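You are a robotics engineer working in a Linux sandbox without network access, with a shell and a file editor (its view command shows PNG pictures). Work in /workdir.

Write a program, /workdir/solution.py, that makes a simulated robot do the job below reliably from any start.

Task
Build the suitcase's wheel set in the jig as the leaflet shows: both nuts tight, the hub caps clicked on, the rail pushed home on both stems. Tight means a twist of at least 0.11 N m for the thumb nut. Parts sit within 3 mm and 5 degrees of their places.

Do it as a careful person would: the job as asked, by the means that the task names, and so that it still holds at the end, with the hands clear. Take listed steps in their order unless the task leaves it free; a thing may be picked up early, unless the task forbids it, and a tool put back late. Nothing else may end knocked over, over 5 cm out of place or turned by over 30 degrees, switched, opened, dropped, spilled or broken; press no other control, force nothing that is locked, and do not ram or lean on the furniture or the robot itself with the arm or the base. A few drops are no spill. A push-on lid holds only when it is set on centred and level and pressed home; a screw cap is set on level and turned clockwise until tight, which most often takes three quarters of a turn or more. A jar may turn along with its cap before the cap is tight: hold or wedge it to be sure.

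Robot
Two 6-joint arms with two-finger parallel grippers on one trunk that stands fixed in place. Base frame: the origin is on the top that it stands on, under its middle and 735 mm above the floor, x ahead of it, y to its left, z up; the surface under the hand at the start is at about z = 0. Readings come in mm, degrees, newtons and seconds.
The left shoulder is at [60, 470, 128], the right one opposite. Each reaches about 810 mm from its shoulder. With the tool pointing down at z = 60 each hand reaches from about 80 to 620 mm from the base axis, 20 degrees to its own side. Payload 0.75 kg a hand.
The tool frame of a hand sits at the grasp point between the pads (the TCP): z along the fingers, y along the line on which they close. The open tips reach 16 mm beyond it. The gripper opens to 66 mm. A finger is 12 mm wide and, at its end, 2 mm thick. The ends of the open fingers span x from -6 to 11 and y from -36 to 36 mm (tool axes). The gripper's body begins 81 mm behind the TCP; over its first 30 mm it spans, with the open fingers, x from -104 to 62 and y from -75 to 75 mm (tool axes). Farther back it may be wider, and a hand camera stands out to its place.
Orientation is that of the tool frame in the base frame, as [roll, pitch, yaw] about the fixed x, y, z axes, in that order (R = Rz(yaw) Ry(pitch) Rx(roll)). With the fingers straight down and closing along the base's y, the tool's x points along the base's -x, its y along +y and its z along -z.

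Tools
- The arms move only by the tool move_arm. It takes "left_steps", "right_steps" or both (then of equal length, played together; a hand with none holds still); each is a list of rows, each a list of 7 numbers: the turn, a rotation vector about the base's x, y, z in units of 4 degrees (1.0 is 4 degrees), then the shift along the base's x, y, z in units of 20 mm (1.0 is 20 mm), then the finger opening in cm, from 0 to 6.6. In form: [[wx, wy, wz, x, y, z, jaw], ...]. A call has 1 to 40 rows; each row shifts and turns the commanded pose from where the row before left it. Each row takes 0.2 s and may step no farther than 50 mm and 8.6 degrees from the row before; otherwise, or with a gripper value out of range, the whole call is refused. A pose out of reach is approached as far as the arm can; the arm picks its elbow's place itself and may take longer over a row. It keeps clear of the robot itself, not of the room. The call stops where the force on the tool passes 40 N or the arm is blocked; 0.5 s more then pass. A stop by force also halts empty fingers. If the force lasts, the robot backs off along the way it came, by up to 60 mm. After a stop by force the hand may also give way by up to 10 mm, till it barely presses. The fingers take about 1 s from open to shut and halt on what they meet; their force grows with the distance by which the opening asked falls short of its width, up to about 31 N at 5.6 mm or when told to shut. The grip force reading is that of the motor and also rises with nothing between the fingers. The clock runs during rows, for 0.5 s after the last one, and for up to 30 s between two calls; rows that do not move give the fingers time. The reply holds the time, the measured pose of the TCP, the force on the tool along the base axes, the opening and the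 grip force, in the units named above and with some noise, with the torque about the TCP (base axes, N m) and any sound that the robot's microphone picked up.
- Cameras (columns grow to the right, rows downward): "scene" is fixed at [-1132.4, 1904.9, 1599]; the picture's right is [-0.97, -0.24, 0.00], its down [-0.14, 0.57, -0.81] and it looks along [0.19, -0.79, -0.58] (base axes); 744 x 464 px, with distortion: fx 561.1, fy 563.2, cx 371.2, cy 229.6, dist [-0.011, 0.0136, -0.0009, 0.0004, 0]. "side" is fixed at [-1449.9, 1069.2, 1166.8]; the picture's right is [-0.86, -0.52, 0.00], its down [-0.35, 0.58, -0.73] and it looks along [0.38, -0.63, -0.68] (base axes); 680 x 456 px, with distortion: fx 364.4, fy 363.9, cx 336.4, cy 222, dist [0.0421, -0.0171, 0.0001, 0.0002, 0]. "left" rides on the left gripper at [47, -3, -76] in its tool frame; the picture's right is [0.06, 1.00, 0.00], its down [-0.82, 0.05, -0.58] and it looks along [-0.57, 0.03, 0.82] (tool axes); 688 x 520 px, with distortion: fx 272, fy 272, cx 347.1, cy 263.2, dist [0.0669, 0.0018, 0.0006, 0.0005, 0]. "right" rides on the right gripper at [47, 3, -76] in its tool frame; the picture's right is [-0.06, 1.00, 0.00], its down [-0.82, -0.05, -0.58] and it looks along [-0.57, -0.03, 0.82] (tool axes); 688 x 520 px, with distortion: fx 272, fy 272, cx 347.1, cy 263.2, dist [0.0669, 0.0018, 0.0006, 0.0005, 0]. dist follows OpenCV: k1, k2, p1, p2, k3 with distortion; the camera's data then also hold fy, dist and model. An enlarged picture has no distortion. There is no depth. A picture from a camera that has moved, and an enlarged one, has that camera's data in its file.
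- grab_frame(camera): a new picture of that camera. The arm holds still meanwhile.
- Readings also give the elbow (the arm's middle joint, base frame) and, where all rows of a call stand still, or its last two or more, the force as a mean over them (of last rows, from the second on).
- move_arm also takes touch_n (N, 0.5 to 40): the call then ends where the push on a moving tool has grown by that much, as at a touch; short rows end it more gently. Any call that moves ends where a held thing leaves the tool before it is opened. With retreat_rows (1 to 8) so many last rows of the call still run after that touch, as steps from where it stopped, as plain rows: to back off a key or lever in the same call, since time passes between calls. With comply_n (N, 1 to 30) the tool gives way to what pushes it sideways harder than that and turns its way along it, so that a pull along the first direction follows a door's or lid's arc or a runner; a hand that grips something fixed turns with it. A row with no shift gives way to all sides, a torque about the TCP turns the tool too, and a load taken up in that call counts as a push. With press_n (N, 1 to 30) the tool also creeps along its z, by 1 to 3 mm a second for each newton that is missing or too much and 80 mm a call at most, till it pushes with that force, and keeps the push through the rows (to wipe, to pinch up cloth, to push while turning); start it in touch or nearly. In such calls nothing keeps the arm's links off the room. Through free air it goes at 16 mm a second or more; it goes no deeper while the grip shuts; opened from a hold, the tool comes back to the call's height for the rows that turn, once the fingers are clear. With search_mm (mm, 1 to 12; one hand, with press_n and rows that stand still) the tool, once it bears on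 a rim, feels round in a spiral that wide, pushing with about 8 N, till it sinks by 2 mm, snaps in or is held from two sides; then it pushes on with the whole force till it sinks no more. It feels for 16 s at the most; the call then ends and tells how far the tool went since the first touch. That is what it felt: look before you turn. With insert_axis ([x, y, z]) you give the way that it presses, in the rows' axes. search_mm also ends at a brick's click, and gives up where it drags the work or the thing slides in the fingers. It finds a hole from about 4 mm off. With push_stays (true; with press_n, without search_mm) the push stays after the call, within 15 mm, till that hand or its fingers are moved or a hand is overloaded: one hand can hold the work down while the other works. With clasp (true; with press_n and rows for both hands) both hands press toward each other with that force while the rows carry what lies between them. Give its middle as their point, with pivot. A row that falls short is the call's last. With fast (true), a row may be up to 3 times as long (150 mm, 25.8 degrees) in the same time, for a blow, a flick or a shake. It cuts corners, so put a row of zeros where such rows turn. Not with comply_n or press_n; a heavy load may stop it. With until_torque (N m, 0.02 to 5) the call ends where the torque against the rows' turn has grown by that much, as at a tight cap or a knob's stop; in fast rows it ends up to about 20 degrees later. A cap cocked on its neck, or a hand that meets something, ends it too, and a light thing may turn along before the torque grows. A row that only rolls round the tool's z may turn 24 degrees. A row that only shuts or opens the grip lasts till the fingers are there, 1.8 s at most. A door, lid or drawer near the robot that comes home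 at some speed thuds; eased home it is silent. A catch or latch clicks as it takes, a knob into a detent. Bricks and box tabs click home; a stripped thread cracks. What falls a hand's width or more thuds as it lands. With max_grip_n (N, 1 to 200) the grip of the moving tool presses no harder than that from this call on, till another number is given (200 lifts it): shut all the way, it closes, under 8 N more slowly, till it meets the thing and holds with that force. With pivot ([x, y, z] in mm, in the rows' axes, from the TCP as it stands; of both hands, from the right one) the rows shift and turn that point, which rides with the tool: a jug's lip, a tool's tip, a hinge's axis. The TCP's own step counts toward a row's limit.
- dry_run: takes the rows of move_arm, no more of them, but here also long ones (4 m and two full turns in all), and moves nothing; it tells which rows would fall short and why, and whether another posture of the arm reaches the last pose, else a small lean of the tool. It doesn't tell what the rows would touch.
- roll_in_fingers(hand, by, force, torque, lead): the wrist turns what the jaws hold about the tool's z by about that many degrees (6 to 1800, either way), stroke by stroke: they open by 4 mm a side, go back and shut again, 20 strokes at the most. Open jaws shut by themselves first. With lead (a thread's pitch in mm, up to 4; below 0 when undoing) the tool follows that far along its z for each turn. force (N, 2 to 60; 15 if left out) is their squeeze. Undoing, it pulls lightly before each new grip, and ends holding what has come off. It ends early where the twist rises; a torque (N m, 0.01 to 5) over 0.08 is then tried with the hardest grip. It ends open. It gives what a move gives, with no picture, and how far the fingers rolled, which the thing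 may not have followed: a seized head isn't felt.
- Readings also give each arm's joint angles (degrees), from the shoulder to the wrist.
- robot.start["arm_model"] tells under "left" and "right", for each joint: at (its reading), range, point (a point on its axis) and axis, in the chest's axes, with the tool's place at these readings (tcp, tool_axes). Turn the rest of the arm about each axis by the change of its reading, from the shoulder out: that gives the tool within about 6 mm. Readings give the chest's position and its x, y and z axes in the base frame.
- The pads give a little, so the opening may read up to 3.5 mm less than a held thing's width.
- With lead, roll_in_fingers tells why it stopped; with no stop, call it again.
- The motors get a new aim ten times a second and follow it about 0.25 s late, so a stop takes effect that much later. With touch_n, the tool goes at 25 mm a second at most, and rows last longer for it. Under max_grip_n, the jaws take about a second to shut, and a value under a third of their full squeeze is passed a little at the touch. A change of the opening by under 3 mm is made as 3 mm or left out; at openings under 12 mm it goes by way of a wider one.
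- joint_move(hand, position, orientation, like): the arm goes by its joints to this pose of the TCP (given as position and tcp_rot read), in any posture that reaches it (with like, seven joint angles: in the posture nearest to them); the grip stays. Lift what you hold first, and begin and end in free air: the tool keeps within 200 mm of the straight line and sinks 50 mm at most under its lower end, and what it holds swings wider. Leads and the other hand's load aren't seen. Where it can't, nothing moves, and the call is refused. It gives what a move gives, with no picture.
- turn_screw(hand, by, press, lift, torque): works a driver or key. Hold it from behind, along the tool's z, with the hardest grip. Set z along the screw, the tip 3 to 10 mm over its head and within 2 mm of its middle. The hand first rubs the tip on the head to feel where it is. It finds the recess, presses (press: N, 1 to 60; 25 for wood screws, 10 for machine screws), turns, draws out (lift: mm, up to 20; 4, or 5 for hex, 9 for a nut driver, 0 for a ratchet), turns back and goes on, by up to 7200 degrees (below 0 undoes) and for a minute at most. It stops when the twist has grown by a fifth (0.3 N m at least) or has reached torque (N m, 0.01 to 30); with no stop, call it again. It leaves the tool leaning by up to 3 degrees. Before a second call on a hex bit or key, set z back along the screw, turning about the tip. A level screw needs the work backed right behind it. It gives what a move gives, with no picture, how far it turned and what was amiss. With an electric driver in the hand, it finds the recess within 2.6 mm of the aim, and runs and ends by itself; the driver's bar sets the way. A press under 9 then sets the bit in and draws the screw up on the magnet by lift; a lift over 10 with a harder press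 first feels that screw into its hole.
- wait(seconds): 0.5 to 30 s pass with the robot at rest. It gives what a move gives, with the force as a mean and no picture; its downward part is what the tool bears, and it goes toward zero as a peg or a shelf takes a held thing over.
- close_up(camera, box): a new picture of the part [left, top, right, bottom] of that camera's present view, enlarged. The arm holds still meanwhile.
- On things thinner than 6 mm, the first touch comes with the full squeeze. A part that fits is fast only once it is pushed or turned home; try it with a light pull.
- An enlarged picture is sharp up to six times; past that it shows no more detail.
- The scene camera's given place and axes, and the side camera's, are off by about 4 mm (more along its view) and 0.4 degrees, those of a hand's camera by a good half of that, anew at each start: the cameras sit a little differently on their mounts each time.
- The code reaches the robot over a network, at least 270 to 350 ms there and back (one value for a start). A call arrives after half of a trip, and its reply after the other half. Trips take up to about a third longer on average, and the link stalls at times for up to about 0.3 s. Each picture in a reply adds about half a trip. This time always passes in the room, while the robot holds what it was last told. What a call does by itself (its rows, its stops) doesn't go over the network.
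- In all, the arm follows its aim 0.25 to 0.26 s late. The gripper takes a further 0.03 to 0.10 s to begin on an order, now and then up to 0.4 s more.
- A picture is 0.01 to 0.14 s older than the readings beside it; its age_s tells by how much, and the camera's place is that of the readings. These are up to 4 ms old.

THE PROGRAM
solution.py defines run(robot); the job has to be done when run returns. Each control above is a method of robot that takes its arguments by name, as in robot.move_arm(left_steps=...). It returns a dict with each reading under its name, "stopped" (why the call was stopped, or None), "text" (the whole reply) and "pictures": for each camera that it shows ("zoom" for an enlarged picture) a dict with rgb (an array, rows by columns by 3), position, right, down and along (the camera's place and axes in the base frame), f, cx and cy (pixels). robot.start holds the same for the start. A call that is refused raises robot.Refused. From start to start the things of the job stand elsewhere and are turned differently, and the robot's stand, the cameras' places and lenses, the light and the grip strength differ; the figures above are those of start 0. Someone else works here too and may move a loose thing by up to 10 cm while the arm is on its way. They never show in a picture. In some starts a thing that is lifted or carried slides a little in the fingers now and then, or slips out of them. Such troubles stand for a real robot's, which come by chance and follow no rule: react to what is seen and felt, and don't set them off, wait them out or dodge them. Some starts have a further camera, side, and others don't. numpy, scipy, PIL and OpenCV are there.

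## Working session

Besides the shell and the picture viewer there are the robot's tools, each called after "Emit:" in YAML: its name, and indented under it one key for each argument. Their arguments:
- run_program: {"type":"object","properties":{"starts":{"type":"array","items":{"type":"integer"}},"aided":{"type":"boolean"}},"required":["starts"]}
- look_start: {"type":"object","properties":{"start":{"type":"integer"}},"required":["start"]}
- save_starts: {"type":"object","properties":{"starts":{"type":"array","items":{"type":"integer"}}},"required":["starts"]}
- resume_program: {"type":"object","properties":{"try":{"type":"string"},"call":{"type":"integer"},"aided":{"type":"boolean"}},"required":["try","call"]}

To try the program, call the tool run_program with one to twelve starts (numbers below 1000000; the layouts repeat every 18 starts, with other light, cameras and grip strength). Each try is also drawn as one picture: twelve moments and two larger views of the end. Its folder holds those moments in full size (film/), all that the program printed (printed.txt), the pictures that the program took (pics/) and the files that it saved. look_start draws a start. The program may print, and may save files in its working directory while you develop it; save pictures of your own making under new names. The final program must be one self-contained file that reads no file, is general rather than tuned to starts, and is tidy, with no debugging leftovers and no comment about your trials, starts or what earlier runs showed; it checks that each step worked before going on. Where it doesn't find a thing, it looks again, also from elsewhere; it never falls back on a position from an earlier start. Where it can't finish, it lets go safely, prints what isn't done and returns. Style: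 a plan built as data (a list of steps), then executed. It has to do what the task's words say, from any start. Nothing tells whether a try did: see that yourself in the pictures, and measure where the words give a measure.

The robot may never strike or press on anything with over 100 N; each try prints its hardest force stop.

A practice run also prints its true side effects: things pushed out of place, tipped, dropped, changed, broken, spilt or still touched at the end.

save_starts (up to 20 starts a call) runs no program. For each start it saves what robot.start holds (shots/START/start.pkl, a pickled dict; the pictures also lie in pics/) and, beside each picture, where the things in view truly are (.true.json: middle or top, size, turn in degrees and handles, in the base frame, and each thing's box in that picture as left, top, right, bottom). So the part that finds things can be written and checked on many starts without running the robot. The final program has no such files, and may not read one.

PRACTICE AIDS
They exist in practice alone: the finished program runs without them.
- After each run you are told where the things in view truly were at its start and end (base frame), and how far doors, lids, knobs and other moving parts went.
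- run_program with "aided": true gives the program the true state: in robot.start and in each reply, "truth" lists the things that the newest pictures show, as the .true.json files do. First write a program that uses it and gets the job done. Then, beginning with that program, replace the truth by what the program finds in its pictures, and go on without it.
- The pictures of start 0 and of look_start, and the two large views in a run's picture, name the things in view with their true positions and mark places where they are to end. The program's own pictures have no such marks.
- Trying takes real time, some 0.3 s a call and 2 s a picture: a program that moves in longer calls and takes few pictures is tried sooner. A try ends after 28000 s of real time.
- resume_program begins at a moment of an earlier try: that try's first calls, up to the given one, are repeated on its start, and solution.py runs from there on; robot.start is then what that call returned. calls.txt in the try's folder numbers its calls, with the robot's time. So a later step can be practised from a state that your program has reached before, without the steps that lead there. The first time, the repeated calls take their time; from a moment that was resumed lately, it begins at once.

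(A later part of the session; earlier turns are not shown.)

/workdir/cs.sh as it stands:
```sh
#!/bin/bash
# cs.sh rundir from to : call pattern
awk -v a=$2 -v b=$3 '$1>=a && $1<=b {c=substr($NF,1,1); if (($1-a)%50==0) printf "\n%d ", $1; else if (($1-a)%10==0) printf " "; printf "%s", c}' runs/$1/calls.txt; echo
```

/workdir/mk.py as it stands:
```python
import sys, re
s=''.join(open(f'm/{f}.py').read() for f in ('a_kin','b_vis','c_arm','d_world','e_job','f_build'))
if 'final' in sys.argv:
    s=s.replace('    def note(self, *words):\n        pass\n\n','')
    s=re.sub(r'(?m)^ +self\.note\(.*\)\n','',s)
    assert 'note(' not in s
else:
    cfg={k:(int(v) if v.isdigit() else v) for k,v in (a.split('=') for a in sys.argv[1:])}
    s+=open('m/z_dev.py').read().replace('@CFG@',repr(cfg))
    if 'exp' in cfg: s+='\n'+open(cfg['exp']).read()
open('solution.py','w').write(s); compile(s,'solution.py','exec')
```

Emit:
run_program:
  starts: [224,225,226,227,228,229,230,231,232,233,234,235]

```text
start 224: the program ran to its end; ended at 1949 s after 1030 calls; force stops 0; side effects: none; picture: runs/072_start224/film.png
truly, at the start (base frame, mm): wheel axle middle [313.0, -315.0, 31.0], turned 115.0 degrees; wheel bearing middle [511.0, 119.0, 7.0], turned 144.0 degrees; suitcase wheel middle [342.0, 6.0, 6.0], turned 21.0 degrees; wheel bearing middle [465.0, -124.0, 7.0], turned 56.0 degrees; suitcase wheel middle [220.0, -8.0, 6.0], turned -138.0 degrees; castor leg middle [455.0, 50.0, 7.0], turned -64.0 degrees; wheel washer middle [369.0, -416.0, 20.0], turned -70.0 degrees; wheel axle middle [458.0, -250.0, 31.0], turned 174.0 degrees; wheel bearing middle [459.0, -180.0, 7.0], turned 81.0 degrees; suitcase wheel middle [196.0, -99.0, 6.0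], turned 112.0 degrees; wheel bearing middle [240.0, -214.0, 7.0], turned 174.0 degrees; suitcase wheel middle [263.0, 96.0, 6.0], turned 132.0 degrees; castor leg middle [473.0, 182.0, 7.0], turned -97.0 degrees; wheel washer middle [390.0, -474.0, 20.0], turned -70.0 degrees; castor rail middle [155.0, -259.0, 22.0], turned 99.0 degrees; thumb nut middle [102.0, -34.0, 5.0], turned 94.0 degrees
truly, at the end (base frame, mm): wheel bearing middle [376.0, -94.0, 53.0], turned 40.0 degrees; suitcase wheel middle [375.0, -244.0, 52.0], turned -38.0 degrees; suitcase wheel middle [375.0, -94.0, 26.0], turned 144.0 degrees; castor leg middle [343.0, -250.0, 40.0], turned -91.0 degrees; wheel axle middle [375.0, -94.0, 43.0], turned 147.0 degrees; suitcase wheel middle [376.0, -244.0, 26.0], turned 32.0 degrees; suitcase wheel middle [376.0, -94.0, 52.0], turned 49.0 degrees; castor leg middle [343.0, -100.0, 40.0], turned -91.0 degrees; wheel washer middle [376.0, -94.0, 61.0], turned -166.0 degrees; castor rail middle [313.0, -180.0, 40.0], turned 90.0 degrees; thumb nut middle [375.0, -94.0, 68.0], turned 127.0 degrees; hub cap middle [375.0, -244.0, 71.0], turned 164.0 degrees; hub cap middle [375.0, -94.0, 71.0], turned 136.0 degrees; washer rest middle [378.0, -445.0, 13.0], turned -71.0 degrees; fan stand middle [330.0, 495.0, 91.0], turned -90.0 degrees; domed guard middle [290.0, 300.0, 24.0], turned -94.0 degrees
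Setback in 'lower wheel 2': the right arm stopped short: stopped in row 6 (right hand): the held thing left the tool; the commanded pose is now the measured one.
The wheel set is built.

start 225: the program ran to its end; ended at 2021 s after 1113 calls; force stops 0; side effects: none; picture: runs/072_start225/film.png
truly, at the start (base frame, mm): wheel axle middle [483.0, -127.0, 31.0], turned 74.0 degrees; wheel bearing middle [511.0, -281.0, 7.0], turned -80.0 degrees; suitcase wheel middle [350.0, 0.0, 6.0], turned -104.0 degrees; wheel bearing middle [431.0, 22.0, 7.0], turned 177.0 degrees; suitcase wheel middle [249.0, 104.0, 6.0], turned 85.0 degrees; castor leg middle [417.0, 94.0, 7.0], turned 68.0 degrees; wheel washer middle [310.0, -458.0, 20.0], turned -104.0 degrees; wheel axle middle [436.0, -462.0, 31.0], turned 93.0 degrees; wheel bearing middle [279.0, -60.0, 7.0], turned -110.0 degrees; suitcase wheel middle [53.0, -188.0, 6.0], turned -160.0 degrees; wheel bearing middle [466.0, -62.0, 7.0], turned 19.0 degrees; suitcase wheel middle [185.0, -39.0, 6.0], turned 76.0 degrees; castor leg middle [547.0, 88.0, 7.0], turned -60.0 degrees; wheel washer middle [295.0, -518.0, 20.0], turned -104.0 degrees; castor rail middle [145.0, -314.0, 22.0], turned 147.0 degrees; thumb nut middle [377.0, -521.0, 5.0], turned 78.0 degrees
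truly, at the end (base frame, mm): wheel axle middle [375.0, -144.0, 43.0], turned 89.0 degrees; wheel bearing middle [375.0, -144.0, 27.0], turned -73.0 degrees; suitcase wheel middle [376.0, -294.0, 52.0], turned -163.0 degrees; wheel bearing middle [375.0, -144.0, 53.0], turned 125.0 degrees; suitcase wheel middle [375.0, -144.0, 52.0], turned 12.0 degrees; castor leg middle [343.0, -300.0, 40.0], turned -91.0 degrees; wheel washer middle [375.0, -144.0, 61.0], turned -175.0 degrees; wheel axle middle [375.0, -294.0, 43.0], turned 87.0 degrees; wheel bearing middle [375.0, -294.0, 27.0], turned -174.0 degrees; suitcase wheel middle [375.0, -294.0, 26.0], turned 104.0 degrees; suitcase wheel middle [375.0, -144.0, 26.0], turned -7.0 degrees; castor leg middle [343.0, -150.0, 40.0], turned -90.0 degrees; wheel washer middle [375.0, -294.0, 61.0], turned 177.0 degrees; castor rail middle [312.0, -230.0, 40.0], turned 90.0 degrees; thumb nut middle [375.0, -294.0, 68.0], turned -149.0 degrees; hub cap middle [375.0, -294.0, 71.0], turned 100.0 degrees
Setback in 'hub cap 1': the right arm stopped short: stopped in row 4 (right hand): the arm was blocked (arm near the robot's body); the commanded pose is now the measured one.
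The wheel set is built.

start 226: the program ran to its end; ended at 1858 s after 974 calls; force stops 2, the hardest at 41 N; side effects: none; picture: runs/072_start226/film.png
truly, at the start (base frame, mm): wheel axle middle [222.0, -358.0, 31.0], turned -36.0 degrees; wheel bearing middle [250.0, 50.0, 7.0], turned 28.0 degrees; suitcase wheel middle [51.0, -179.0, 6.0], turned 111.0 degrees; wheel bearing middle [120.0, -99.0, 7.0], turned -84.0 degrees; suitcase wheel middle [567.0, 81.0, 6.0], turned -108.0 degrees; castor leg middle [458.0, -199.0, 7.0], turned -19.0 degrees; wheel washer middle [304.0, -419.0, 20.0], turned -74.0 degrees; wheel axle middle [476.0, -455.0, 31.0], turned 164.0 degrees; suitcase wheel middle [116.0, 46.0, 6.0], turned 100.0 degrees; wheel bearing middle [21.0, -302.0, 7.0], turned -58.0 degrees; suitcase wheel middle [306.0, 143.0, 6.0], turned 179.0 degrees; castor leg middle [425.0, 3.0, 7.0], turned -129.0 degrees; wheel washer middle [321.0, -479.0, 20.0], turned -74.0 degrees; castor rail middle [225.0, -142.0, 22.0], turned -90.0 degrees; thumb nut middle [167.0, -51.0, 5.0], turned 29.0 degrees; hub cap middle [541.0, -488.0, 6.0], turned -94.0 degrees
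truly, at the end (base frame, mm): wheel axle middle [480.0, -406.0, 18.0], turned -12.0 degrees; wheel bearing middle [473.0, -416.0, 12.0], turned -43.0 degrees; suitcase wheel middle [488.0, -396.0, 25.0], turned -47.0 degrees; suitcase wheel middle [258.0, 20.0, 6.0], turned -137.0 degrees; castor leg middle [453.0, -388.0, 20.0], turned 86.0 degrees; wheel washer middle [304.0, -419.0, 20.0], turned -74.0 degrees; wheel axle middle [375.0, -94.0, 43.0], turned 150.0 degrees; suitcase wheel middle [375.0, -94.0, 26.0], turned 16.0 degrees; wheel bearing middle [21.0, -302.0, 7.0], turned -58.0 degrees; suitcase wheel middle [435.0, -466.0, 6.0], turned 107.0 degrees; castor leg middle [343.0, -100.0, 40.0], turned -90.0 degrees; wheel washer middle [321.0, -479.0, 20.0], turned -74.0 degrees; castor rail middle [225.0, -142.0, 22.0], turned -90.0 degrees; thumb nut middle [167.0, -51.0, 5.0], turned 29.0 degrees; hub cap middle [541.0, -488.0, 6.0], turned -94.0 degrees; thumb nut middle [415.0, -379.0, 5.0], turned -81.0 degrees
Setback in 'lower wheel 1': the right arm stopped short: stopped in row 6 (right hand): the held thing left the tool; the commanded pose is now the measured one.
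Setback in 'leg 2': the leg is not in the fingers.
Setback in 'upper bearing 2': found the bearing on its rim instead.
Setback in 'upper bearing 2': the right arm stopped short: stopped in row 4 (right hand): the force on the tool passed its limit at 40 N (the readings are from after the stop); the commanded pose is now the measured one.
Setback in 'upper bearing 2': found the bearing instead.
Setback in 'upper bearing 2': found the bearing on its rim instead.
Setback in 'upper bearing 2': the bearing on its rim is not in the fingers.
Setback in 'upper bearing 2': the right arm stopped short: stopped in row 4 (right hand): the force on the tool passed its limit at 41 N (the readings are from after the stop); the commanded pose is now the measured one.
Setback in 'upper bearing 2': the fingers did not get down round the bearing on its rim.
Setback in 'upper bearing 2': found the bearing instead.
Setback in 'upper bearing 2': the bearing is not in the fingers.
Stopped: the bearing cannot be found. Not done: upper bearing 2, upper wheel 2, washer 1, washer 2, thumb nut 1, thumb nut 2, hub cap 1, hub cap 2, rail behind the stems, rail home.

start 227: the program ran to its end; ended at 1918 s after 1060 calls; force stops 0; side effects: none; picture: runs/072_start227/film.png
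truly, at the start (base frame, mm): wheel axle middle [506.0, -192.0, 31.0], turned -71.0 degrees; wheel bearing middle [240.0, 160.0, 7.0], turned 147.0 degrees; suitcase wheel middle [176.0, -95.0, 6.0], turned -82.0 degrees; wheel bearing middle [225.0, 31.0, 7.0], turned 10.0 degrees; suitcase wheel middle [110.0, 14.0, 6.0], turned 117.0 degrees; castor leg middle [434.0, -8.0, 7.0], turned -81.0 degrees; wheel washer middle [379.0, -436.0, 20.0], turned -94.0 degrees; wheel axle middle [488.0, -432.0, 31.0], turned 156.0 degrees; wheel bearing middle [468.0, -281.0, 7.0], turned 64.0 degrees; suitcase wheel middle [493.0, 76.0, 6.0], turned 177.0 degrees; wheel bearing middle [291.0, -497.0, 7.0], turned -138.0 degrees; suitcase wheel middle [474.0, 173.0, 6.0], turned -129.0 degrees; castor leg middle [347.0, 75.0, 7.0], turned -50.0 degrees; wheel washer middle [375.0, -498.0, 20.0], turned -94.0 degrees; castor rail middle [79.0, -209.0, 22.0], turned -115.0 degrees; thumb nut middle [196.0, -413.0, 5.0], turned 131.0 degrees
truly, at the end (base frame, mm): wheel axle middle [375.0, -94.0, 43.0], turned -93.0 degrees; wheel bearing middle [376.0, -94.0, 53.0], turned 51.0 degrees; suitcase wheel middle [376.0, -244.0, 26.0], turned -159.0 degrees; wheel bearing middle [376.0, -244.0, 53.0], turned -64.0 degrees; suitcase wheel middle [376.0, -94.0, 26.0], turned 67.0 degrees; castor leg middle [343.0, -250.0, 40.0], turned -91.0 degrees; wheel washer middle [376.0, -94.0, 61.0], turned 174.0 degrees; wheel axle middle [375.0, -244.0, 43.0], turned 150.0 degrees; wheel bearing middle [376.0, -94.0, 27.0], turned 53.0 degrees; suitcase wheel middle [376.0, -244.0, 52.0], turned 68.0 degrees; wheel bearing middle [376.0, -244.0, 27.0], turned 126.0 degrees; suitcase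 wheel middle [376.0, -94.0, 52.0], turned 132.0 degrees; castor leg middle [343.0, -100.0, 40.0], turned -91.0 degrees; wheel washer middle [376.0, -244.0, 61.0], turned 170.0 degrees; castor rail middle [313.0, -180.0, 40.0], turned -90.0 degrees; thumb nut middle [375.0, -244.0, 68.0], turned -102.0 degrees
The wheel set is built.

start 228: the program ran to its end; ended at 1894 s after 1012 calls; force stops 0; side effects: none; picture: runs/072_start228/film.png
truly, at the start (base frame, mm): wheel axle middle [476.0, -231.0, 31.0], turned -69.0 degrees; wheel bearing middle [225.0, -73.0, 7.0], turned -149.0 degrees; suitcase wheel middle [222.0, 69.0, 6.0], turned -177.0 degrees; wheel bearing middle [469.0, -298.0, 7.0], turned -109.0 degrees; suitcase wheel middle [294.0, 152.0, 6.0], turned 99.0 degrees; castor leg middle [439.0, -6.0, 7.0], turned -89.0 degrees; wheel washer middle [316.0, -410.0, 20.0], turned -84.0 degrees; wheel axle middle [419.0, -342.0, 31.0], turned -11.0 degrees; wheel bearing middle [364.0, 47.0, 7.0], turned -12.0 degrees; suitcase wheel middle [588.0, 124.0, 6.0], turned 87.0 degrees; wheel bearing middle [331.0, -337.0, 7.0], turned -24.0 degrees; suitcase wheel middle [100.0, 8.0, 6.0], turned -99.0 degrees; castor leg middle [433.0, 147.0, 7.0], turned -73.0 degrees; wheel washer middle [323.0, -472.0, 20.0], turned -84.0 degrees; castor rail middle [201.0, -210.0, 22.0], turned 79.0 degrees; thumb nut middle [98.0, -68.0, 5.0], turned -19.0 degrees
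truly, at the end (base frame, mm): wheel axle middle [375.0, -94.0, 43.0], turned -90.0 degrees; wheel bearing middle [376.0, -94.0, 27.0], turned 167.0 degrees; suitcase wheel middle [375.0, -94.0, 26.0], turned 105.0 degrees; wheel bearing middle [376.0, -244.0, 53.0], turned -133.0 degrees; suitcase wheel middle [376.0, -244.0, 52.0], turned 14.0 degrees; castor leg middle [343.0, -250.0, 40.0], turned -91.0 degrees; wheel washer middle [376.0, -94.0, 61.0], turned -173.0 degrees; wheel axle middle [375.0, -244.0, 43.0], turned -30.0 degrees; wheel bearing middle [376.0, -94.0, 53.0], turned -107.0 degrees; suitcase wheel middle [376.0, -94.0, 52.0], turned -12.0 degrees; wheel bearing middle [376.0, -244.0, 27.0], turned -52.0 degrees; suitcase wheel middle [376.0, -243.0, 26.0], turned -115.0 degrees; castor leg middle [343.0, -100.0, 40.0], turned -91.0 degrees; wheel washer middle [376.0, -244.0, 61.0], turned -173.0 degrees; castor rail middle [313.0, -180.0, 40.0], turned 90.0 degrees; thumb nut middle [375.0, -94.0, 68.0], turned 35.0 degrees
The wheel set is built.

start 229: the program ran to its end; ended at 1968 s after 1084 calls; force stops 0; side effects: none; picture: runs/072_start229/film.png
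truly, at the start (base frame, mm): wheel axle middle [321.0, -410.0, 31.0], turned -94.0 degrees; wheel bearing middle [487.0, -179.0, 7.0], turned -33.0 degrees; suitcase wheel middle [225.0, 101.0, 6.0], turned 15.0 degrees; suitcase wheel middle [205.0, -9.0, 6.0], turned 106.0 degrees; castor leg middle [386.0, 6.0, 7.0], turned -90.0 degrees; wheel washer middle [382.0, -386.0, 20.0], turned -91.0 degrees; wheel axle middle [112.0, -176.0, 31.0], turned -12.0 degrees; wheel bearing middle [501.0, -378.0, 7.0], turned 32.0 degrees; suitcase wheel middle [480.0, 80.0, 6.0], turned 47.0 degrees; wheel bearing middle [291.0, -17.0, 7.0], turned 56.0 degrees; suitcase wheel middle [476.0, -97.0, 6.0], turned 152.0 degrees; castor leg middle [584.0, 103.0, 7.0], turned 38.0 degrees; wheel washer middle [381.0, -448.0, 20.0], turned -91.0 degrees; castor rail middle [222.0, -167.0, 22.0], turned -86.0 degrees; hub cap middle [454.0, -518.0, 6.0], turned -155.0 degrees; thumb nut middle [215.0, -427.0, 5.0], turned 143.0 degrees
truly, at the end (base frame, mm): wheel axle middle [375.0, -244.0, 43.0], turned -93.0 degrees; suitcase wheel middle [376.0, -244.0, 52.0], turned -56.0 degrees; suitcase wheel middle [376.0, -244.0, 26.0], turned 23.0 degrees; castor leg middle [343.0, -250.0, 40.0], turned -91.0 degrees; wheel washer middle [375.0, -94.0, 61.0], turned -167.0 degrees; wheel axle middle [375.0, -94.0, 43.0], turned -93.0 degrees; suitcase wheel middle [375.0, -94.0, 52.0], turned -50.0 degrees; suitcase wheel middle [375.0, -94.0, 26.0], turned 104.0 degrees; castor leg middle [343.0, -100.0, 40.0], turned -91.0 degrees; wheel washer middle [375.0, -244.0, 61.0], turned -178.0 degrees; castor rail middle [313.0, -180.0, 40.0], turned -90.0 degrees; thumb nut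 middle [375.0, -94.0, 68.0], turned 86.0 degrees; hub cap middle [375.0, -244.0, 71.0], turned 111.0 degrees; hub cap middle [375.0, -94.0, 71.0], turned -98.0 degrees; washer rest middle [379.0, -417.0, 13.0], turned -91.0 degrees; fan stand middle [330.0, 495.0, 91.0], turned -90.0 degrees
Setback in 'leg 1': the right arm stopped short: stopped in row 8 (right hand): the held thing left the tool; the commanded pose is now the measured one.
Setback in 'upper bearing 1': the right arm stopped short: stopped in row 6 (right hand): the held thing left the tool; the commanded pose is now the measured one.
The wheel set is built.

start 230: the program ran to its end; ended at 2021 s after 1068 calls; force stops 0; side effects: none; picture: runs/072_start230/film.png
truly, at the start (base frame, mm): wheel axle middle [324.0, -318.0, 31.0], turned 93.0 degrees; wheel bearing middle [475.0, -248.0, 7.0], turned 32.0 degrees; suitcase wheel middle [272.0, -2.0, 6.0], turned 4.0 degrees; wheel bearing middle [510.0, 162.0, 7.0], turned -128.0 degrees; suitcase wheel middle [191.0, 157.0, 6.0], turned 150.0 degrees; castor leg middle [458.0, 8.0, 7.0], turned -97.0 degrees; wheel washer middle [408.0, -385.0, 20.0], turned -72.0 degrees; wheel axle middle [314.0, -405.0, 31.0], turned 178.0 degrees; wheel bearing middle [493.0, 81.0, 7.0], turned 107.0 degrees; suitcase wheel middle [122.0, -94.0, 6.0], turned 101.0 degrees; wheel bearing middle [453.0, -175.0, 7.0], turned 71.0 degrees; suitcase wheel middle [403.0, 97.0, 6.0], turned -174.0 degrees; castor leg middle [330.0, 86.0, 7.0], turned 0.0 degrees; wheel washer middle [427.0, -444.0, 20.0], turned -72.0 degrees; castor rail middle [224.0, -188.0, 22.0], turned -88.0 degrees; thumb nut middle [191.0, -453.0,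 5.0], turned -72.0 degrees
truly, at the end (base frame, mm): wheel axle middle [375.0, -94.0, 43.0], turned 29.0 degrees; wheel bearing middle [375.0, -244.0, 27.0], turned 12.0 degrees; suitcase wheel middle [376.0, -94.0, 26.0], turned -66.0 degrees; wheel bearing middle [376.0, -94.0, 53.0], turned 114.0 degrees; suitcase wheel middle [375.0, -244.0, 52.0], turned 40.0 degrees; castor leg middle [343.0, -100.0, 40.0], turned -91.0 degrees; wheel washer middle [375.0, -244.0, 62.0], turned -72.0 degrees; wheel axle middle [375.0, -244.0, 43.0], turned 148.0 degrees; wheel bearing middle [375.0, -244.0, 53.0], turned -34.0 degrees; suitcase wheel middle [375.0, -244.0, 26.0], turned 17.0 degrees; wheel bearing middle [376.0, -94.0, 27.0], turned 29.0 degrees; suitcase wheel middle [376.0, -94.0, 52.0], turned 100.0 degrees; castor leg middle [343.0, -250.0, 40.0], turned -91.0 degrees; wheel washer middle [376.0, -94.0, 61.0], turned 173.0 degrees; castor rail middle [313.0, -180.0, 40.0], turned -90.0 degrees; thumb nut middle [375.0, -244.0, 68.0], turned 59.0 degrees
The wheel set is built.

start 231: the program ran to its end; ended at 1905 s after 1033 calls; force stops 0; side effects: none; picture: runs/072_start231/film.png
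truly, at the start (base frame, mm): wheel axle middle [333.0, -404.0, 31.0], turned 25.0 degrees; wheel bearing middle [458.0, -180.0, 7.0], turned -74.0 degrees; suitcase wheel middle [286.0, 8.0, 6.0], turned 162.0 degrees; wheel bearing middle [468.0, 6.0, 7.0], turned -23.0 degrees; suitcase wheel middle [210.0, 143.0, 6.0], turned 23.0 degrees; castor leg middle [371.0, 47.0, 7.0], turned 163.0 degrees; wheel washer middle [401.0, -389.0, 20.0], turned -87.0 degrees; wheel axle middle [304.0, -459.0, 31.0], turned 169.0 degrees; wheel bearing middle [231.0, -468.0, 7.0], turned -13.0 degrees; suitcase wheel middle [107.0, 3.0, 6.0], turned 165.0 degrees; wheel bearing middle [522.0, -452.0, 7.0], turned 102.0 degrees; suitcase wheel middle [334.0, 149.0, 6.0], turned -68.0 degrees; castor leg middle [538.0, 179.0, 7.0], turned -108.0 degrees; wheel washer middle [404.0, -450.0, 20.0], turned -87.0 degrees; castor rail middle [98.0, -148.0, 22.0], turned 116.0 degrees; thumb nut middle [469.0, -319.0, 5.0], turned 135.0 degrees
truly, at the end (base frame, mm): wheel axle middle [375.0, -94.0, 43.0], turned 28.0 degrees; suitcase wheel middle [376.0, -94.0, 26.0], turned 92.0 degrees; wheel bearing middle [376.0, -94.0, 53.0], turned -127.0 degrees; suitcase wheel middle [375.0, -244.0, 52.0], turned -56.0 degrees; castor leg middle [343.0, -250.0, 40.0], turned -91.0 degrees; wheel washer middle [376.0, -94.0, 61.0], turned -175.0 degrees; suitcase wheel middle [376.0, -243.0, 26.0], turned 123.0 degrees; wheel bearing middle [375.0, -94.0, 27.0], turned 99.0 degrees; suitcase wheel middle [376.0, -94.0, 52.0], turned -154.0 degrees; castor leg middle [343.0, -100.0, 40.0], turned -91.0 degrees; wheel washer middle [376.0, -244.0, 61.0], turned -179.0 degrees; castor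 rail middle [313.0, -180.0, 40.0], turned 90.0 degrees; thumb nut middle [375.0, -94.0, 68.0], turned -91.0 degrees; hub cap middle [375.0, -244.0, 71.0], turned -70.0 degrees; hub cap middle [375.0, -94.0, 71.0], turned -70.0 degrees; washer rest middle [401.0, -420.0, 13.0], turned -87.0 degrees
Setback in 'lower bearing 2': the right arm stopped short: stopped in row 7 (right hand): the held thing left the tool; the commanded pose is now the measured one.
Setback in 'upper bearing 2': the wheel has been moved.
The wheel set is built.

start 232: the program ran to its end; ended at 1907 s after 1022 calls; force stops 0; side effects: none; picture: runs/072_start232/film.png
truly, at the start (base frame, mm): wheel axle middle [155.0, -145.0, 31.0], turned -93.0 degrees; wheel bearing middle [485.0, -221.0, 7.0], turned 92.0 degrees; suitcase wheel middle [473.0, 171.0, 6.0], turned 137.0 degrees; wheel bearing middle [372.0, -336.0, 7.0], turned 96.0 degrees; suitcase wheel middle [336.0, 2.0, 6.0], turned -167.0 degrees; castor leg middle [462.0, -111.0, 7.0], turned 101.0 degrees; wheel washer middle [390.0, -397.0, 20.0], turned -111.0 degrees; wheel axle middle [483.0, -336.0, 31.0], turned 155.0 degrees; wheel bearing middle [394.0, 149.0, 7.0], turned -160.0 degrees; suitcase wheel middle [82.0, -108.0, 6.0], turned 64.0 degrees; wheel bearing middle [462.0, -47.0, 7.0], turned -9.0 degrees; suitcase wheel middle [116.0, -16.0, 6.0], turned -13.0 degrees; castor leg middle [462.0, 38.0, 7.0], turned 119.0 degrees; wheel washer middle [368.0, -455.0, 20.0], turned -111.0 degrees; castor rail middle [210.0, -175.0, 22.0], turned -88.0 degrees; thumb nut middle [503.0, -410.0, 5.0], turned 59.0 degrees
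truly, at the end (base frame, mm): wheel axle middle [375.0, -244.0, 43.0], turned -153.0 degrees; wheel bearing middle [375.0, -94.0, 27.0], turned 36.0 degrees; suitcase wheel middle [375.0, -94.0, 52.0], turned 37.0 degrees; wheel bearing middle [375.0, -244.0, 27.0], turned 65.0 degrees; suitcase wheel middle [376.0, -244.0, 52.0], turned 132.0 degrees; castor leg middle [343.0, -250.0, 40.0], turned -91.0 degrees; wheel washer middle [376.0, -94.0, 61.0], turned -171.0 degrees; wheel axle middle [375.0, -94.0, 43.0], turned 147.0 degrees; wheel bearing middle [376.0, -94.0, 53.0], turned 90.0 degrees; suitcase wheel middle [376.0, -245.0, 26.0], turned -39.0 degrees; suitcase wheel middle [376.0, -94.0, 26.0], turned -142.0 degrees; castor leg middle [343.0, -100.0, 40.0], turned -91.0 degrees; wheel washer middle [375.0, -244.0, 61.0], turned 177.0 degrees; castor rail middle [313.0, -180.0, 40.0], turned -90.0 degrees; thumb nut middle [375.0, -94.0, 68.0], turned -162.0 degrees; hub cap middle [375.0, -94.0, 71.0], turned -134.0 degrees
Setback in 'lower wheel 1': the right arm stopped short: stopped in row 7 (right hand): the held thing left the tool; the commanded pose is now the measured one.
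The wheel set is built.

start 233: the program ran to its end; ended at 2129 s after 1113 calls; force stops 0; side effects: none; picture: runs/072_start233/film.png
truly, at the start (base frame, mm): wheel axle middle [335.0, -410.0, 31.0], turned 10.0 degrees; wheel bearing middle [337.0, -342.0, 7.0], turned 72.0 degrees; suitcase wheel middle [119.0, 151.0, 6.0], turned -64.0 degrees; wheel bearing middle [487.0, -340.0, 7.0], turned -11.0 degrees; suitcase wheel middle [131.0, 71.0, 6.0], turned -172.0 degrees; castor leg middle [393.0, 52.0, 7.0], turned -68.0 degrees; wheel washer middle [414.0, -388.0, 20.0], turned -94.0 degrees; wheel axle middle [431.0, -252.0, 31.0], turned 43.0 degrees; wheel bearing middle [520.0, 87.0, 7.0], turned 78.0 degrees; suitcase wheel middle [133.0, -21.0, 6.0], turned 106.0 degrees; suitcase wheel middle [599.0, 139.0, 6.0], turned -28.0 degrees; castor leg middle [277.0, 58.0, 7.0], turned -142.0 degrees; wheel washer middle [410.0, -450.0, 20.0], turned -94.0 degrees; castor rail middle [93.0, -211.0, 22.0], turned -147.0 degrees; thumb nut middle [249.0, -355.0, 5.0], turned 161.0 degrees; hub cap middle [252.0, -411.0, 6.0], turned -55.0 degrees
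truly, at the end (base frame, mm): suitcase wheel middle [375.0, -244.0, 52.0], turned -142.0 degrees; suitcase wheel middle [376.0, -94.0, 26.0], turned 96.0 degrees; castor leg middle [343.0, -100.0, 40.0], turned -91.0 degrees; wheel washer middle [375.0, -94.0, 61.0], turned 9.0 degrees; wheel axle middle [375.0, -94.0, 43.0], turned -93.0 degrees; wheel bearing middle [375.0, -94.0, 53.0], turned -30.0 degrees; suitcase wheel middle [375.0, -244.0, 26.0], turned 14.0 degrees; suitcase wheel middle [375.0, -94.0, 52.0], turned -130.0 degrees; castor leg middle [343.0, -250.0, 40.0], turned -91.0 degrees; castor rail middle [313.0, -180.0, 40.0], turned -90.0 degrees; thumb nut middle [375.0, -94.0, 68.0], turned -79.0 degrees; hub cap middle [375.0, -244.0, 71.0], turned -66.0 degrees; hub cap middle [375.0, -94.0, 71.0], turned -90.0 degrees; washer rest middle [412.0, -419.0, 13.0], turned -93.0 degrees; fan stand middle [330.0, 495.0, 91.0], turned -90.0 degrees; domed guard middle [290.0, 300.0, 24.0], turned -94.0 degrees
Setback in 'lower wheel 2': the wheel has tilted in the fingers.
Setback in 'leg 1': the right arm stopped short: stopped in row 6 (right hand): the held thing left the tool; the commanded pose is now the measured one.
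Setback in 'leg 1': the fingers did not get down round the leg.
The wheel set is built.

start 234: the program ran to its end; ended at 1975 s after 1055 calls; force stops 0; side effects: none; picture: runs/072_start234/film.png
truly, at the start (base frame, mm): wheel axle middle [218.0, -242.0, 31.0], turned -92.0 degrees; wheel bearing middle [515.0, 189.0, 7.0], turned -99.0 degrees; suitcase wheel middle [609.0, 58.0, 6.0], turned 13.0 degrees; suitcase wheel middle [147.0, -38.0, 6.0], turned -86.0 degrees; castor leg middle [363.0, 32.0, 7.0], turned -95.0 degrees; wheel washer middle [428.0, -366.0, 20.0], turned -103.0 degrees; wheel axle middle [541.0, -476.0, 31.0], turned 143.0 degrees; wheel bearing middle [455.0, -194.0, 7.0], turned 115.0 degrees; suitcase wheel middle [227.0, 38.0, 6.0], turned 140.0 degrees; suitcase wheel middle [467.0, -89.0, 6.0], turned -61.0 degrees; castor leg middle [127.0, 65.0, 7.0], turned 6.0 degrees; wheel washer middle [414.0, -426.0, 20.0], turned -103.0 degrees; castor rail middle [110.0, -256.0, 22.0], turned 77.0 degrees; thumb nut middle [302.0, -342.0, 5.0], turned 116.0 degrees; hub cap middle [467.0, -493.0, 6.0], turned 48.0 degrees; thumb nut middle [464.0, -250.0, 5.0], turned 112.0 degrees
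truly, at the end (base frame, mm): wheel axle middle [375.0, -244.0, 43.0], turned -150.0 degrees; wheel bearing middle [376.0, -94.0, 53.0], turned 135.0 degrees; suitcase wheel middle [376.0, -94.0, 52.0], turned -99.0 degrees; suitcase wheel middle [376.0, -244.0, 26.0], turned -171.0 degrees; castor leg middle [343.0, -100.0, 40.0], turned -91.0 degrees; wheel washer middle [376.0, -94.0, 61.0], turned 138.0 degrees; suitcase wheel middle [376.0, -94.0, 26.0], turned 63.0 degrees; suitcase wheel middle [376.0, -244.0, 52.0], turned -94.0 degrees; castor leg middle [343.0, -250.0, 40.0], turned -90.0 degrees; wheel washer middle [375.0, -244.0, 61.0], turned 170.0 degrees; castor rail middle [313.0, -181.0, 40.0], turned 90.0 degrees; hub cap middle [375.0, -94.0, 71.0], turned 46.0 degrees; thumb nut middle [375.0, -94.0, 68.0], turned -133.0 degrees; hub cap middle [375.0, -244.0, 71.0], turned -2.0 degrees; washer rest middle [420.0, -396.0, 13.0], turned -103.0 degrees; fan stand middle [330.0, 495.0, 91.0], turned -90.0 degrees
The wheel set is built.

start 235: the program ran to its end; ended at 2714 s after 1474 calls; force stops 0; side effects: none; picture: runs/072_start235/film.png
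truly, at the start (base frame, mm): wheel axle middle [221.0, -328.0, 31.0], turned -161.0 degrees; wheel bearing middle [371.0, 163.0, 7.0], turned 47.0 degrees; suitcase wheel middle [126.0, -14.0, 6.0], turned -64.0 degrees; wheel bearing middle [558.0, 96.0, 7.0], turned 67.0 degrees; suitcase wheel middle [249.0, 36.0, 6.0], turned -1.0 degrees; castor leg middle [471.0, 173.0, 7.0], turned -148.0 degrees; wheel washer middle [352.0, -370.0, 20.0], turned -88.0 degrees; wheel axle middle [413.0, -328.0, 31.0], turned -58.0 degrees; wheel bearing middle [478.0, -231.0, 7.0], turned 75.0 degrees; suitcase wheel middle [129.0, -104.0, 6.0], turned 32.0 degrees; wheel bearing middle [450.0, -14.0, 7.0], turned -155.0 degrees; suitcase wheel middle [323.0, 49.0, 6.0], turned -96.0 degrees; castor leg middle [427.0, 49.0, 7.0], turned -107.0 degrees; wheel washer middle [354.0, -432.0, 20.0], turned -88.0 degrees; castor rail middle [86.0, -185.0, 22.0], turned -173.0 degrees; thumb nut middle [97.0, -331.0, 5.0], turned 45.0 degrees
truly, at the end (base frame, mm): wheel axle middle [375.0, -244.0, 43.0], turned 148.0 degrees; suitcase wheel middle [376.0, -94.0, 26.0], turned -155.0 degrees; wheel bearing middle [374.0, -94.0, 53.0], turned -47.0 degrees; suitcase wheel middle [376.0, -244.0, 52.0], turned -71.0 degrees; castor leg middle [342.0, -100.0, 40.0], turned -91.0 degrees; wheel washer middle [375.0, -95.0, 61.0], turned -177.0 degrees; wheel axle middle [375.0, -94.0, 43.0], turned -93.0 degrees; suitcase wheel middle [376.0, -245.0, 26.0], turned -56.0 degrees; wheel bearing middle [375.0, -94.0, 27.0], turned 146.0 degrees; suitcase wheel middle [375.0, -94.0, 52.0], turned -165.0 degrees; castor leg middle [343.0, -250.0, 40.0], turned -91.0 degrees;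 castor rail middle [312.0, -180.0, 40.0], turned -90.0 degrees; hub cap middle [375.0, -94.0, 71.0], turned -145.0 degrees; thumb nut middle [375.0, -94.0, 68.0], turned -82.0 degrees; hub cap middle [375.0, -244.0, 71.0], turned -105.0 degrees; washer rest middle [352.0, -401.0, 13.0], turned -88.0 degrees
Setback in 'axle 2 in its pocket': the axle does not go in.
Setback in 'axle 2 in its pocket': found the lying axle instead.
Setback in 'lower wheel 2': the wheel has tilted in the fingers.
Setback in 'lower wheel 2': the right arm stopped short: stopped in row 8 (right hand): the held thing left the tool; the commanded pose is now the measured one.
Setback in 'thumb nut 1': the fingers did not get down round the nut.
Setback in 'thumb nut 1': the fingers did not get down round the nut.
Setback in 'thumb nut 1': the right arm stopped short: out of reach.
Setback in 'thumb nut 1': the right arm stopped short: out of reach.
The wheel set is built.
```

```bash
cd /workdir && cmp solution.py final_v3.py && mkdir -p m_bak6 && cp m/*.py m_bak6/ && ls runs/072_start226 && ls runs/072_start226/film && ./cs.sh 072_start226 1 974; cat pc.py
```

```text
calls.txt
film
film.png
pics
printed.txt
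solution.py
00_0s.png
01_65s.png
02_103s.png
03_190s.png
04_301s.png
05_462s.png
06_638s.png
07_874s.png
08_1078s.png
09_1326s.png
10_1560s.png
11_1858s.png

1 jjmmgmgmgm gmgjmgmgmg mgmgmjmgmg mgmmmgmgmg mgjmgmgmgm
51 gjmgmgmgmg mgjmgmmgmg jmgmgmgmjm gmmgmgdmjm gmmmmmmcmj
101 mcmmmmmmmm mmmmmmmmmm mjmcmmmmmm mmmmmmmjmc mmmmmmmmmm
151 mmmmmmjmcm mmmmmmmmmm mmmmmmmmjm cmmmmmmmmm mmmmmmmmmc
201 mcmjmgmmmm cmmcmmmmmm mmmmmmmmcm cddmjmgmmm mcdmmgmjmc
251 mmmmmmmmmm mmcmmmmmmm mmcdmgmmmm mmmcmmmmjd mgmmmmmmmc
301 mmcmmmmmmm mmmmmmmcmc ddmjmgmmmm mmmmmcdmjm gmmcmmmmmm
351 mmmmmmmmmm mmcmmmmmmm mmmmcmmmmm mmmmcdmgmm mmmmmmmmmc
401 mjmcmmmmmm mmmmmmmmmm mmcmcmjmgm mmmmmmmmmm cmjmcmmmmm
451 mmmmmmmmmc mcmjmjmgmm mmmmmmmmmj mgmmgmmmmm mcdmjmmmmm
501 mmmmdmgmmm mcmjmcmmmm mmmmmmmmmm mmmcmcmjmj mgmmmmmmmm
551 mcdmjmmmmm mmmmmgmmmm mmcdmjmgmm cmmmmmmmmm mmmmmmmmmm
601 cmmmmmmmmm mcdmgmmmmm mmmmmcmjmc mmmmmmmmmm mmmmmmmcmc
651 mjmjmgmmmm mmmcmjmmmm mmmmjmgmmg mgmjmgmgmg jmgmgmjmgm
701 gmgmmmmmmm mmmmcmjmmm mmmmmgmjmg mmgmmmmmmm mmmmmmmjmg
751 mmgmgjmgmg mjmgmmmgmm mgmjmgmgmm gmmmmmmmjm gmmgmgmjmg
801 mmmmmjmgmm gmmmmmmmmm mjmgmmgmgm gjmgmgjmgm mgmmgjmgmg
851 jmgmgjmgmm mmmmmmmmmm jmgmmgmgjm gmgjmgmgmg jmgmgmmgjm
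901 gmgmgmgjmg mgmgjmgmgm mgmjmgmgmm gjmgmgmmgm mgjmgmgmgm
951 jmgmmgjmgm gmgmgjmgmg mgmm
"""python pc.py RUNDIR cols gain call call ... -> v/a.png"""
import sys,glob,os,cv2,numpy as np
def files(run):
    calls=[l.split() for l in open(run+'/calls.txt') if l.split()[-1] in('grab_frame','close_up')]
    fs=sorted([f for f in glob.glob(run+'/pics/*.png') if not os.path.basename(f).startswith('000')],key=lambda p:int(os.path.basename(p).split('_')[0]))
    return dict(zip([int(c[0]) for c in calls][-len(fs):],fs))
if __name__=='__main__':
    cols,gain=int(sys.argv[2]),float(sys.argv[3]); ims=[]; run=sys.argv[1]; m=files(run)
    for c in sys.argv[4:]:
        if '/' in c: run=c; m=files(run); continue
        k=min(m,key=lambda k:abs(k-int(c))); im=cv2.imread(m[k]); im=cv2.resize(np.clip(im*gain,0,255).astype(np.uint8),(688,520))
        cv2.putText(im,f'{run[-7:]} {k}',(5,25),0,0.8,(0,255,255),2); ims.append(im)
    ims+=[ims[0]*0]*(-len(ims)%cols); out=np.vstack([np.hstack(ims[i:i+cols]) for i in range(0,len(ims),cols)])
    s=min(1,1380/out.shape[1]); os.path.exists('v/a.png') and os.remove('v/a.png'); cv2.imwrite('v/a.png',cv2.resize(out,None,fx=s,fy=s,interpolation=cv2.INTER_AREA))
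```

View /workdir/runs/072_start226/film.png

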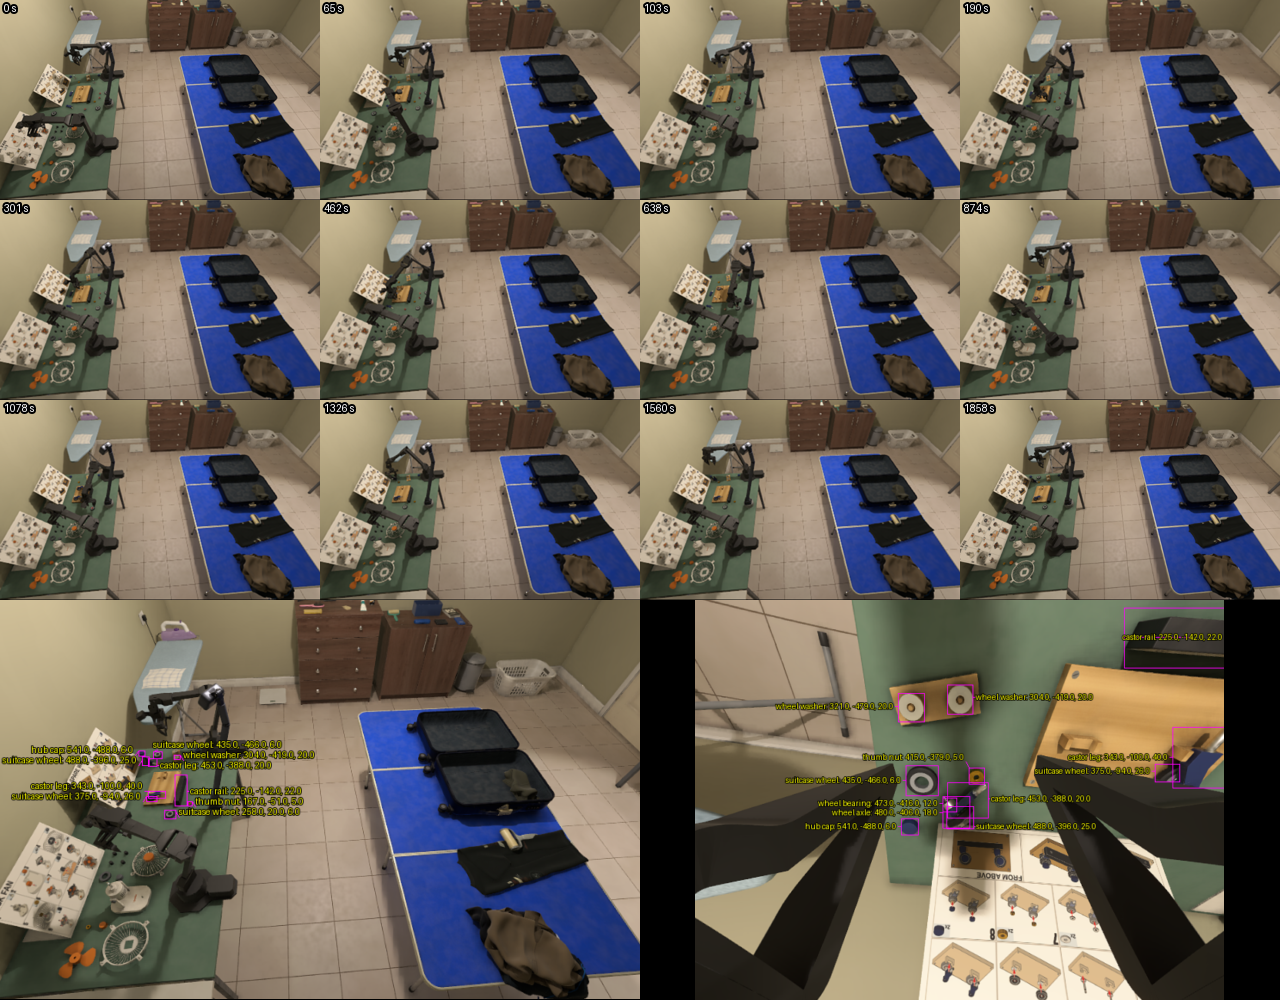

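```bash
cd /workdir && python pc.py runs/072_start226 3 1.2 626 630 648 650 656 666 676 679 681 && sed -n 626,680p runs/072_start226/calls.txt | awk '{printf "%s:%s ", $1, $2}'
```

```text
626:1096.1 627:1098.8 628:1099.9 629:1103.7 630:1104.1 631:1106.0 632:1107.3 633:1108.5 634:1109.7 635:1111.0 636:1112.3 637:1113.8 638:1115.8 639:1117.5 640:1119.4 641:1121.4 642:1122.5 643:1123.7 644:1124.9 645:1126.4 646:1128.3 647:1130.1 648:1130.4 649:1132.7 650:1133.2 651:1135.2 652:1136.3 653:1139.2 654:1140.3 655:1144.7 656:1145.0 657:1147.3 658:1149.0 659:1150.3 660:1151.6 661:1153.1 662:1155.2 663:1157.1 664:1157.5 665:1160.8 666:1161.8 667:1165.5 668:1168.0 669:1169.9 670:1170.9 671:1172.2 672:1173.6 673:1175.0 674:1177.8 675:1178.8 676:1181.7 677:1182.0 678:1186.9 679:1191.9 680:1192.3 
```

View /workdir/v/a.png

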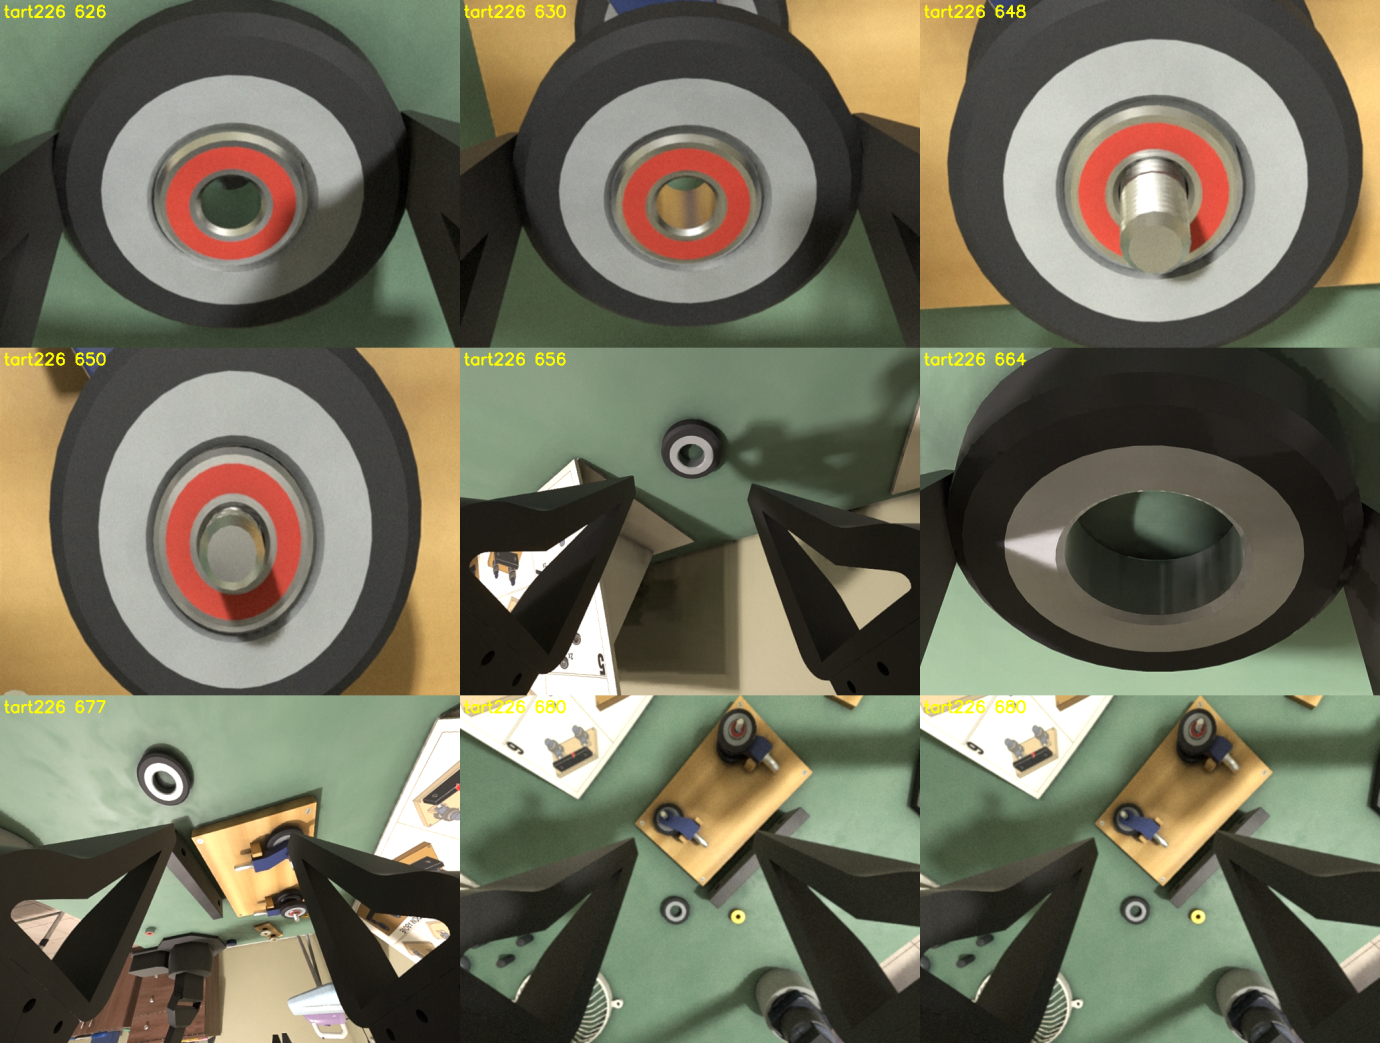

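```bash
cd /workdir && python pc.py runs/072_start226 4 1.2 682 684 686 689 691 694 696 699 701 703 713 726
```

```text
(no output)
```

View /workdir/v/a.png

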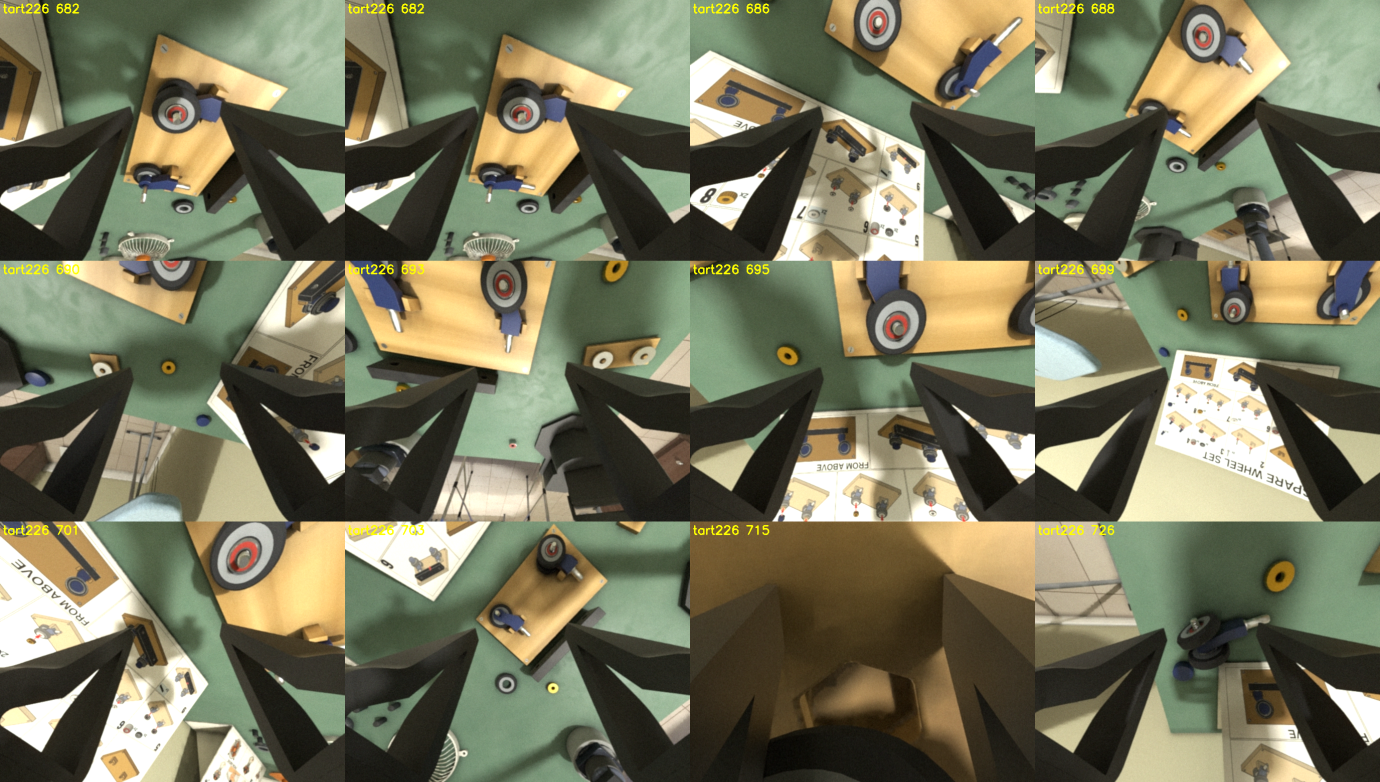

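```bash
cd /workdir && cat off.py
```

```text
"""offline helper: job with a saved state and the pictures of a run"""
import json, cv2, numpy as np, solution as S, io
from pc import files
def load(f):
    j = json.load(open(f[:-4] + '.json')); p = {k: np.array(v) if isinstance(v, list) else v for k, v in j.items()}
    p['rgb'] = cv2.imread(f)[..., ::-1].copy(); return p
class R:
    n = 0; log = io.StringIO(); Refused = KeyError
    start = {f'{s}_{k}': v for s, y in (('left', 470), ('right', -305)) for k, v in (('tcp_rot', [180, 0, 180]), ('position', [300, y, 300]), ('finger_gap', 66))}
def job_of(state):
    job = S.Job(R()); S.restore(job, state); return job
def view(job, run, call):
    f = files(run)[call]; side = 'left' if 'left' in f else 'right'
    return job.arms[side].view_of(load(f))
```

```bash
cd /workdir && python mk.py last=2
```

```text
(no output)
```

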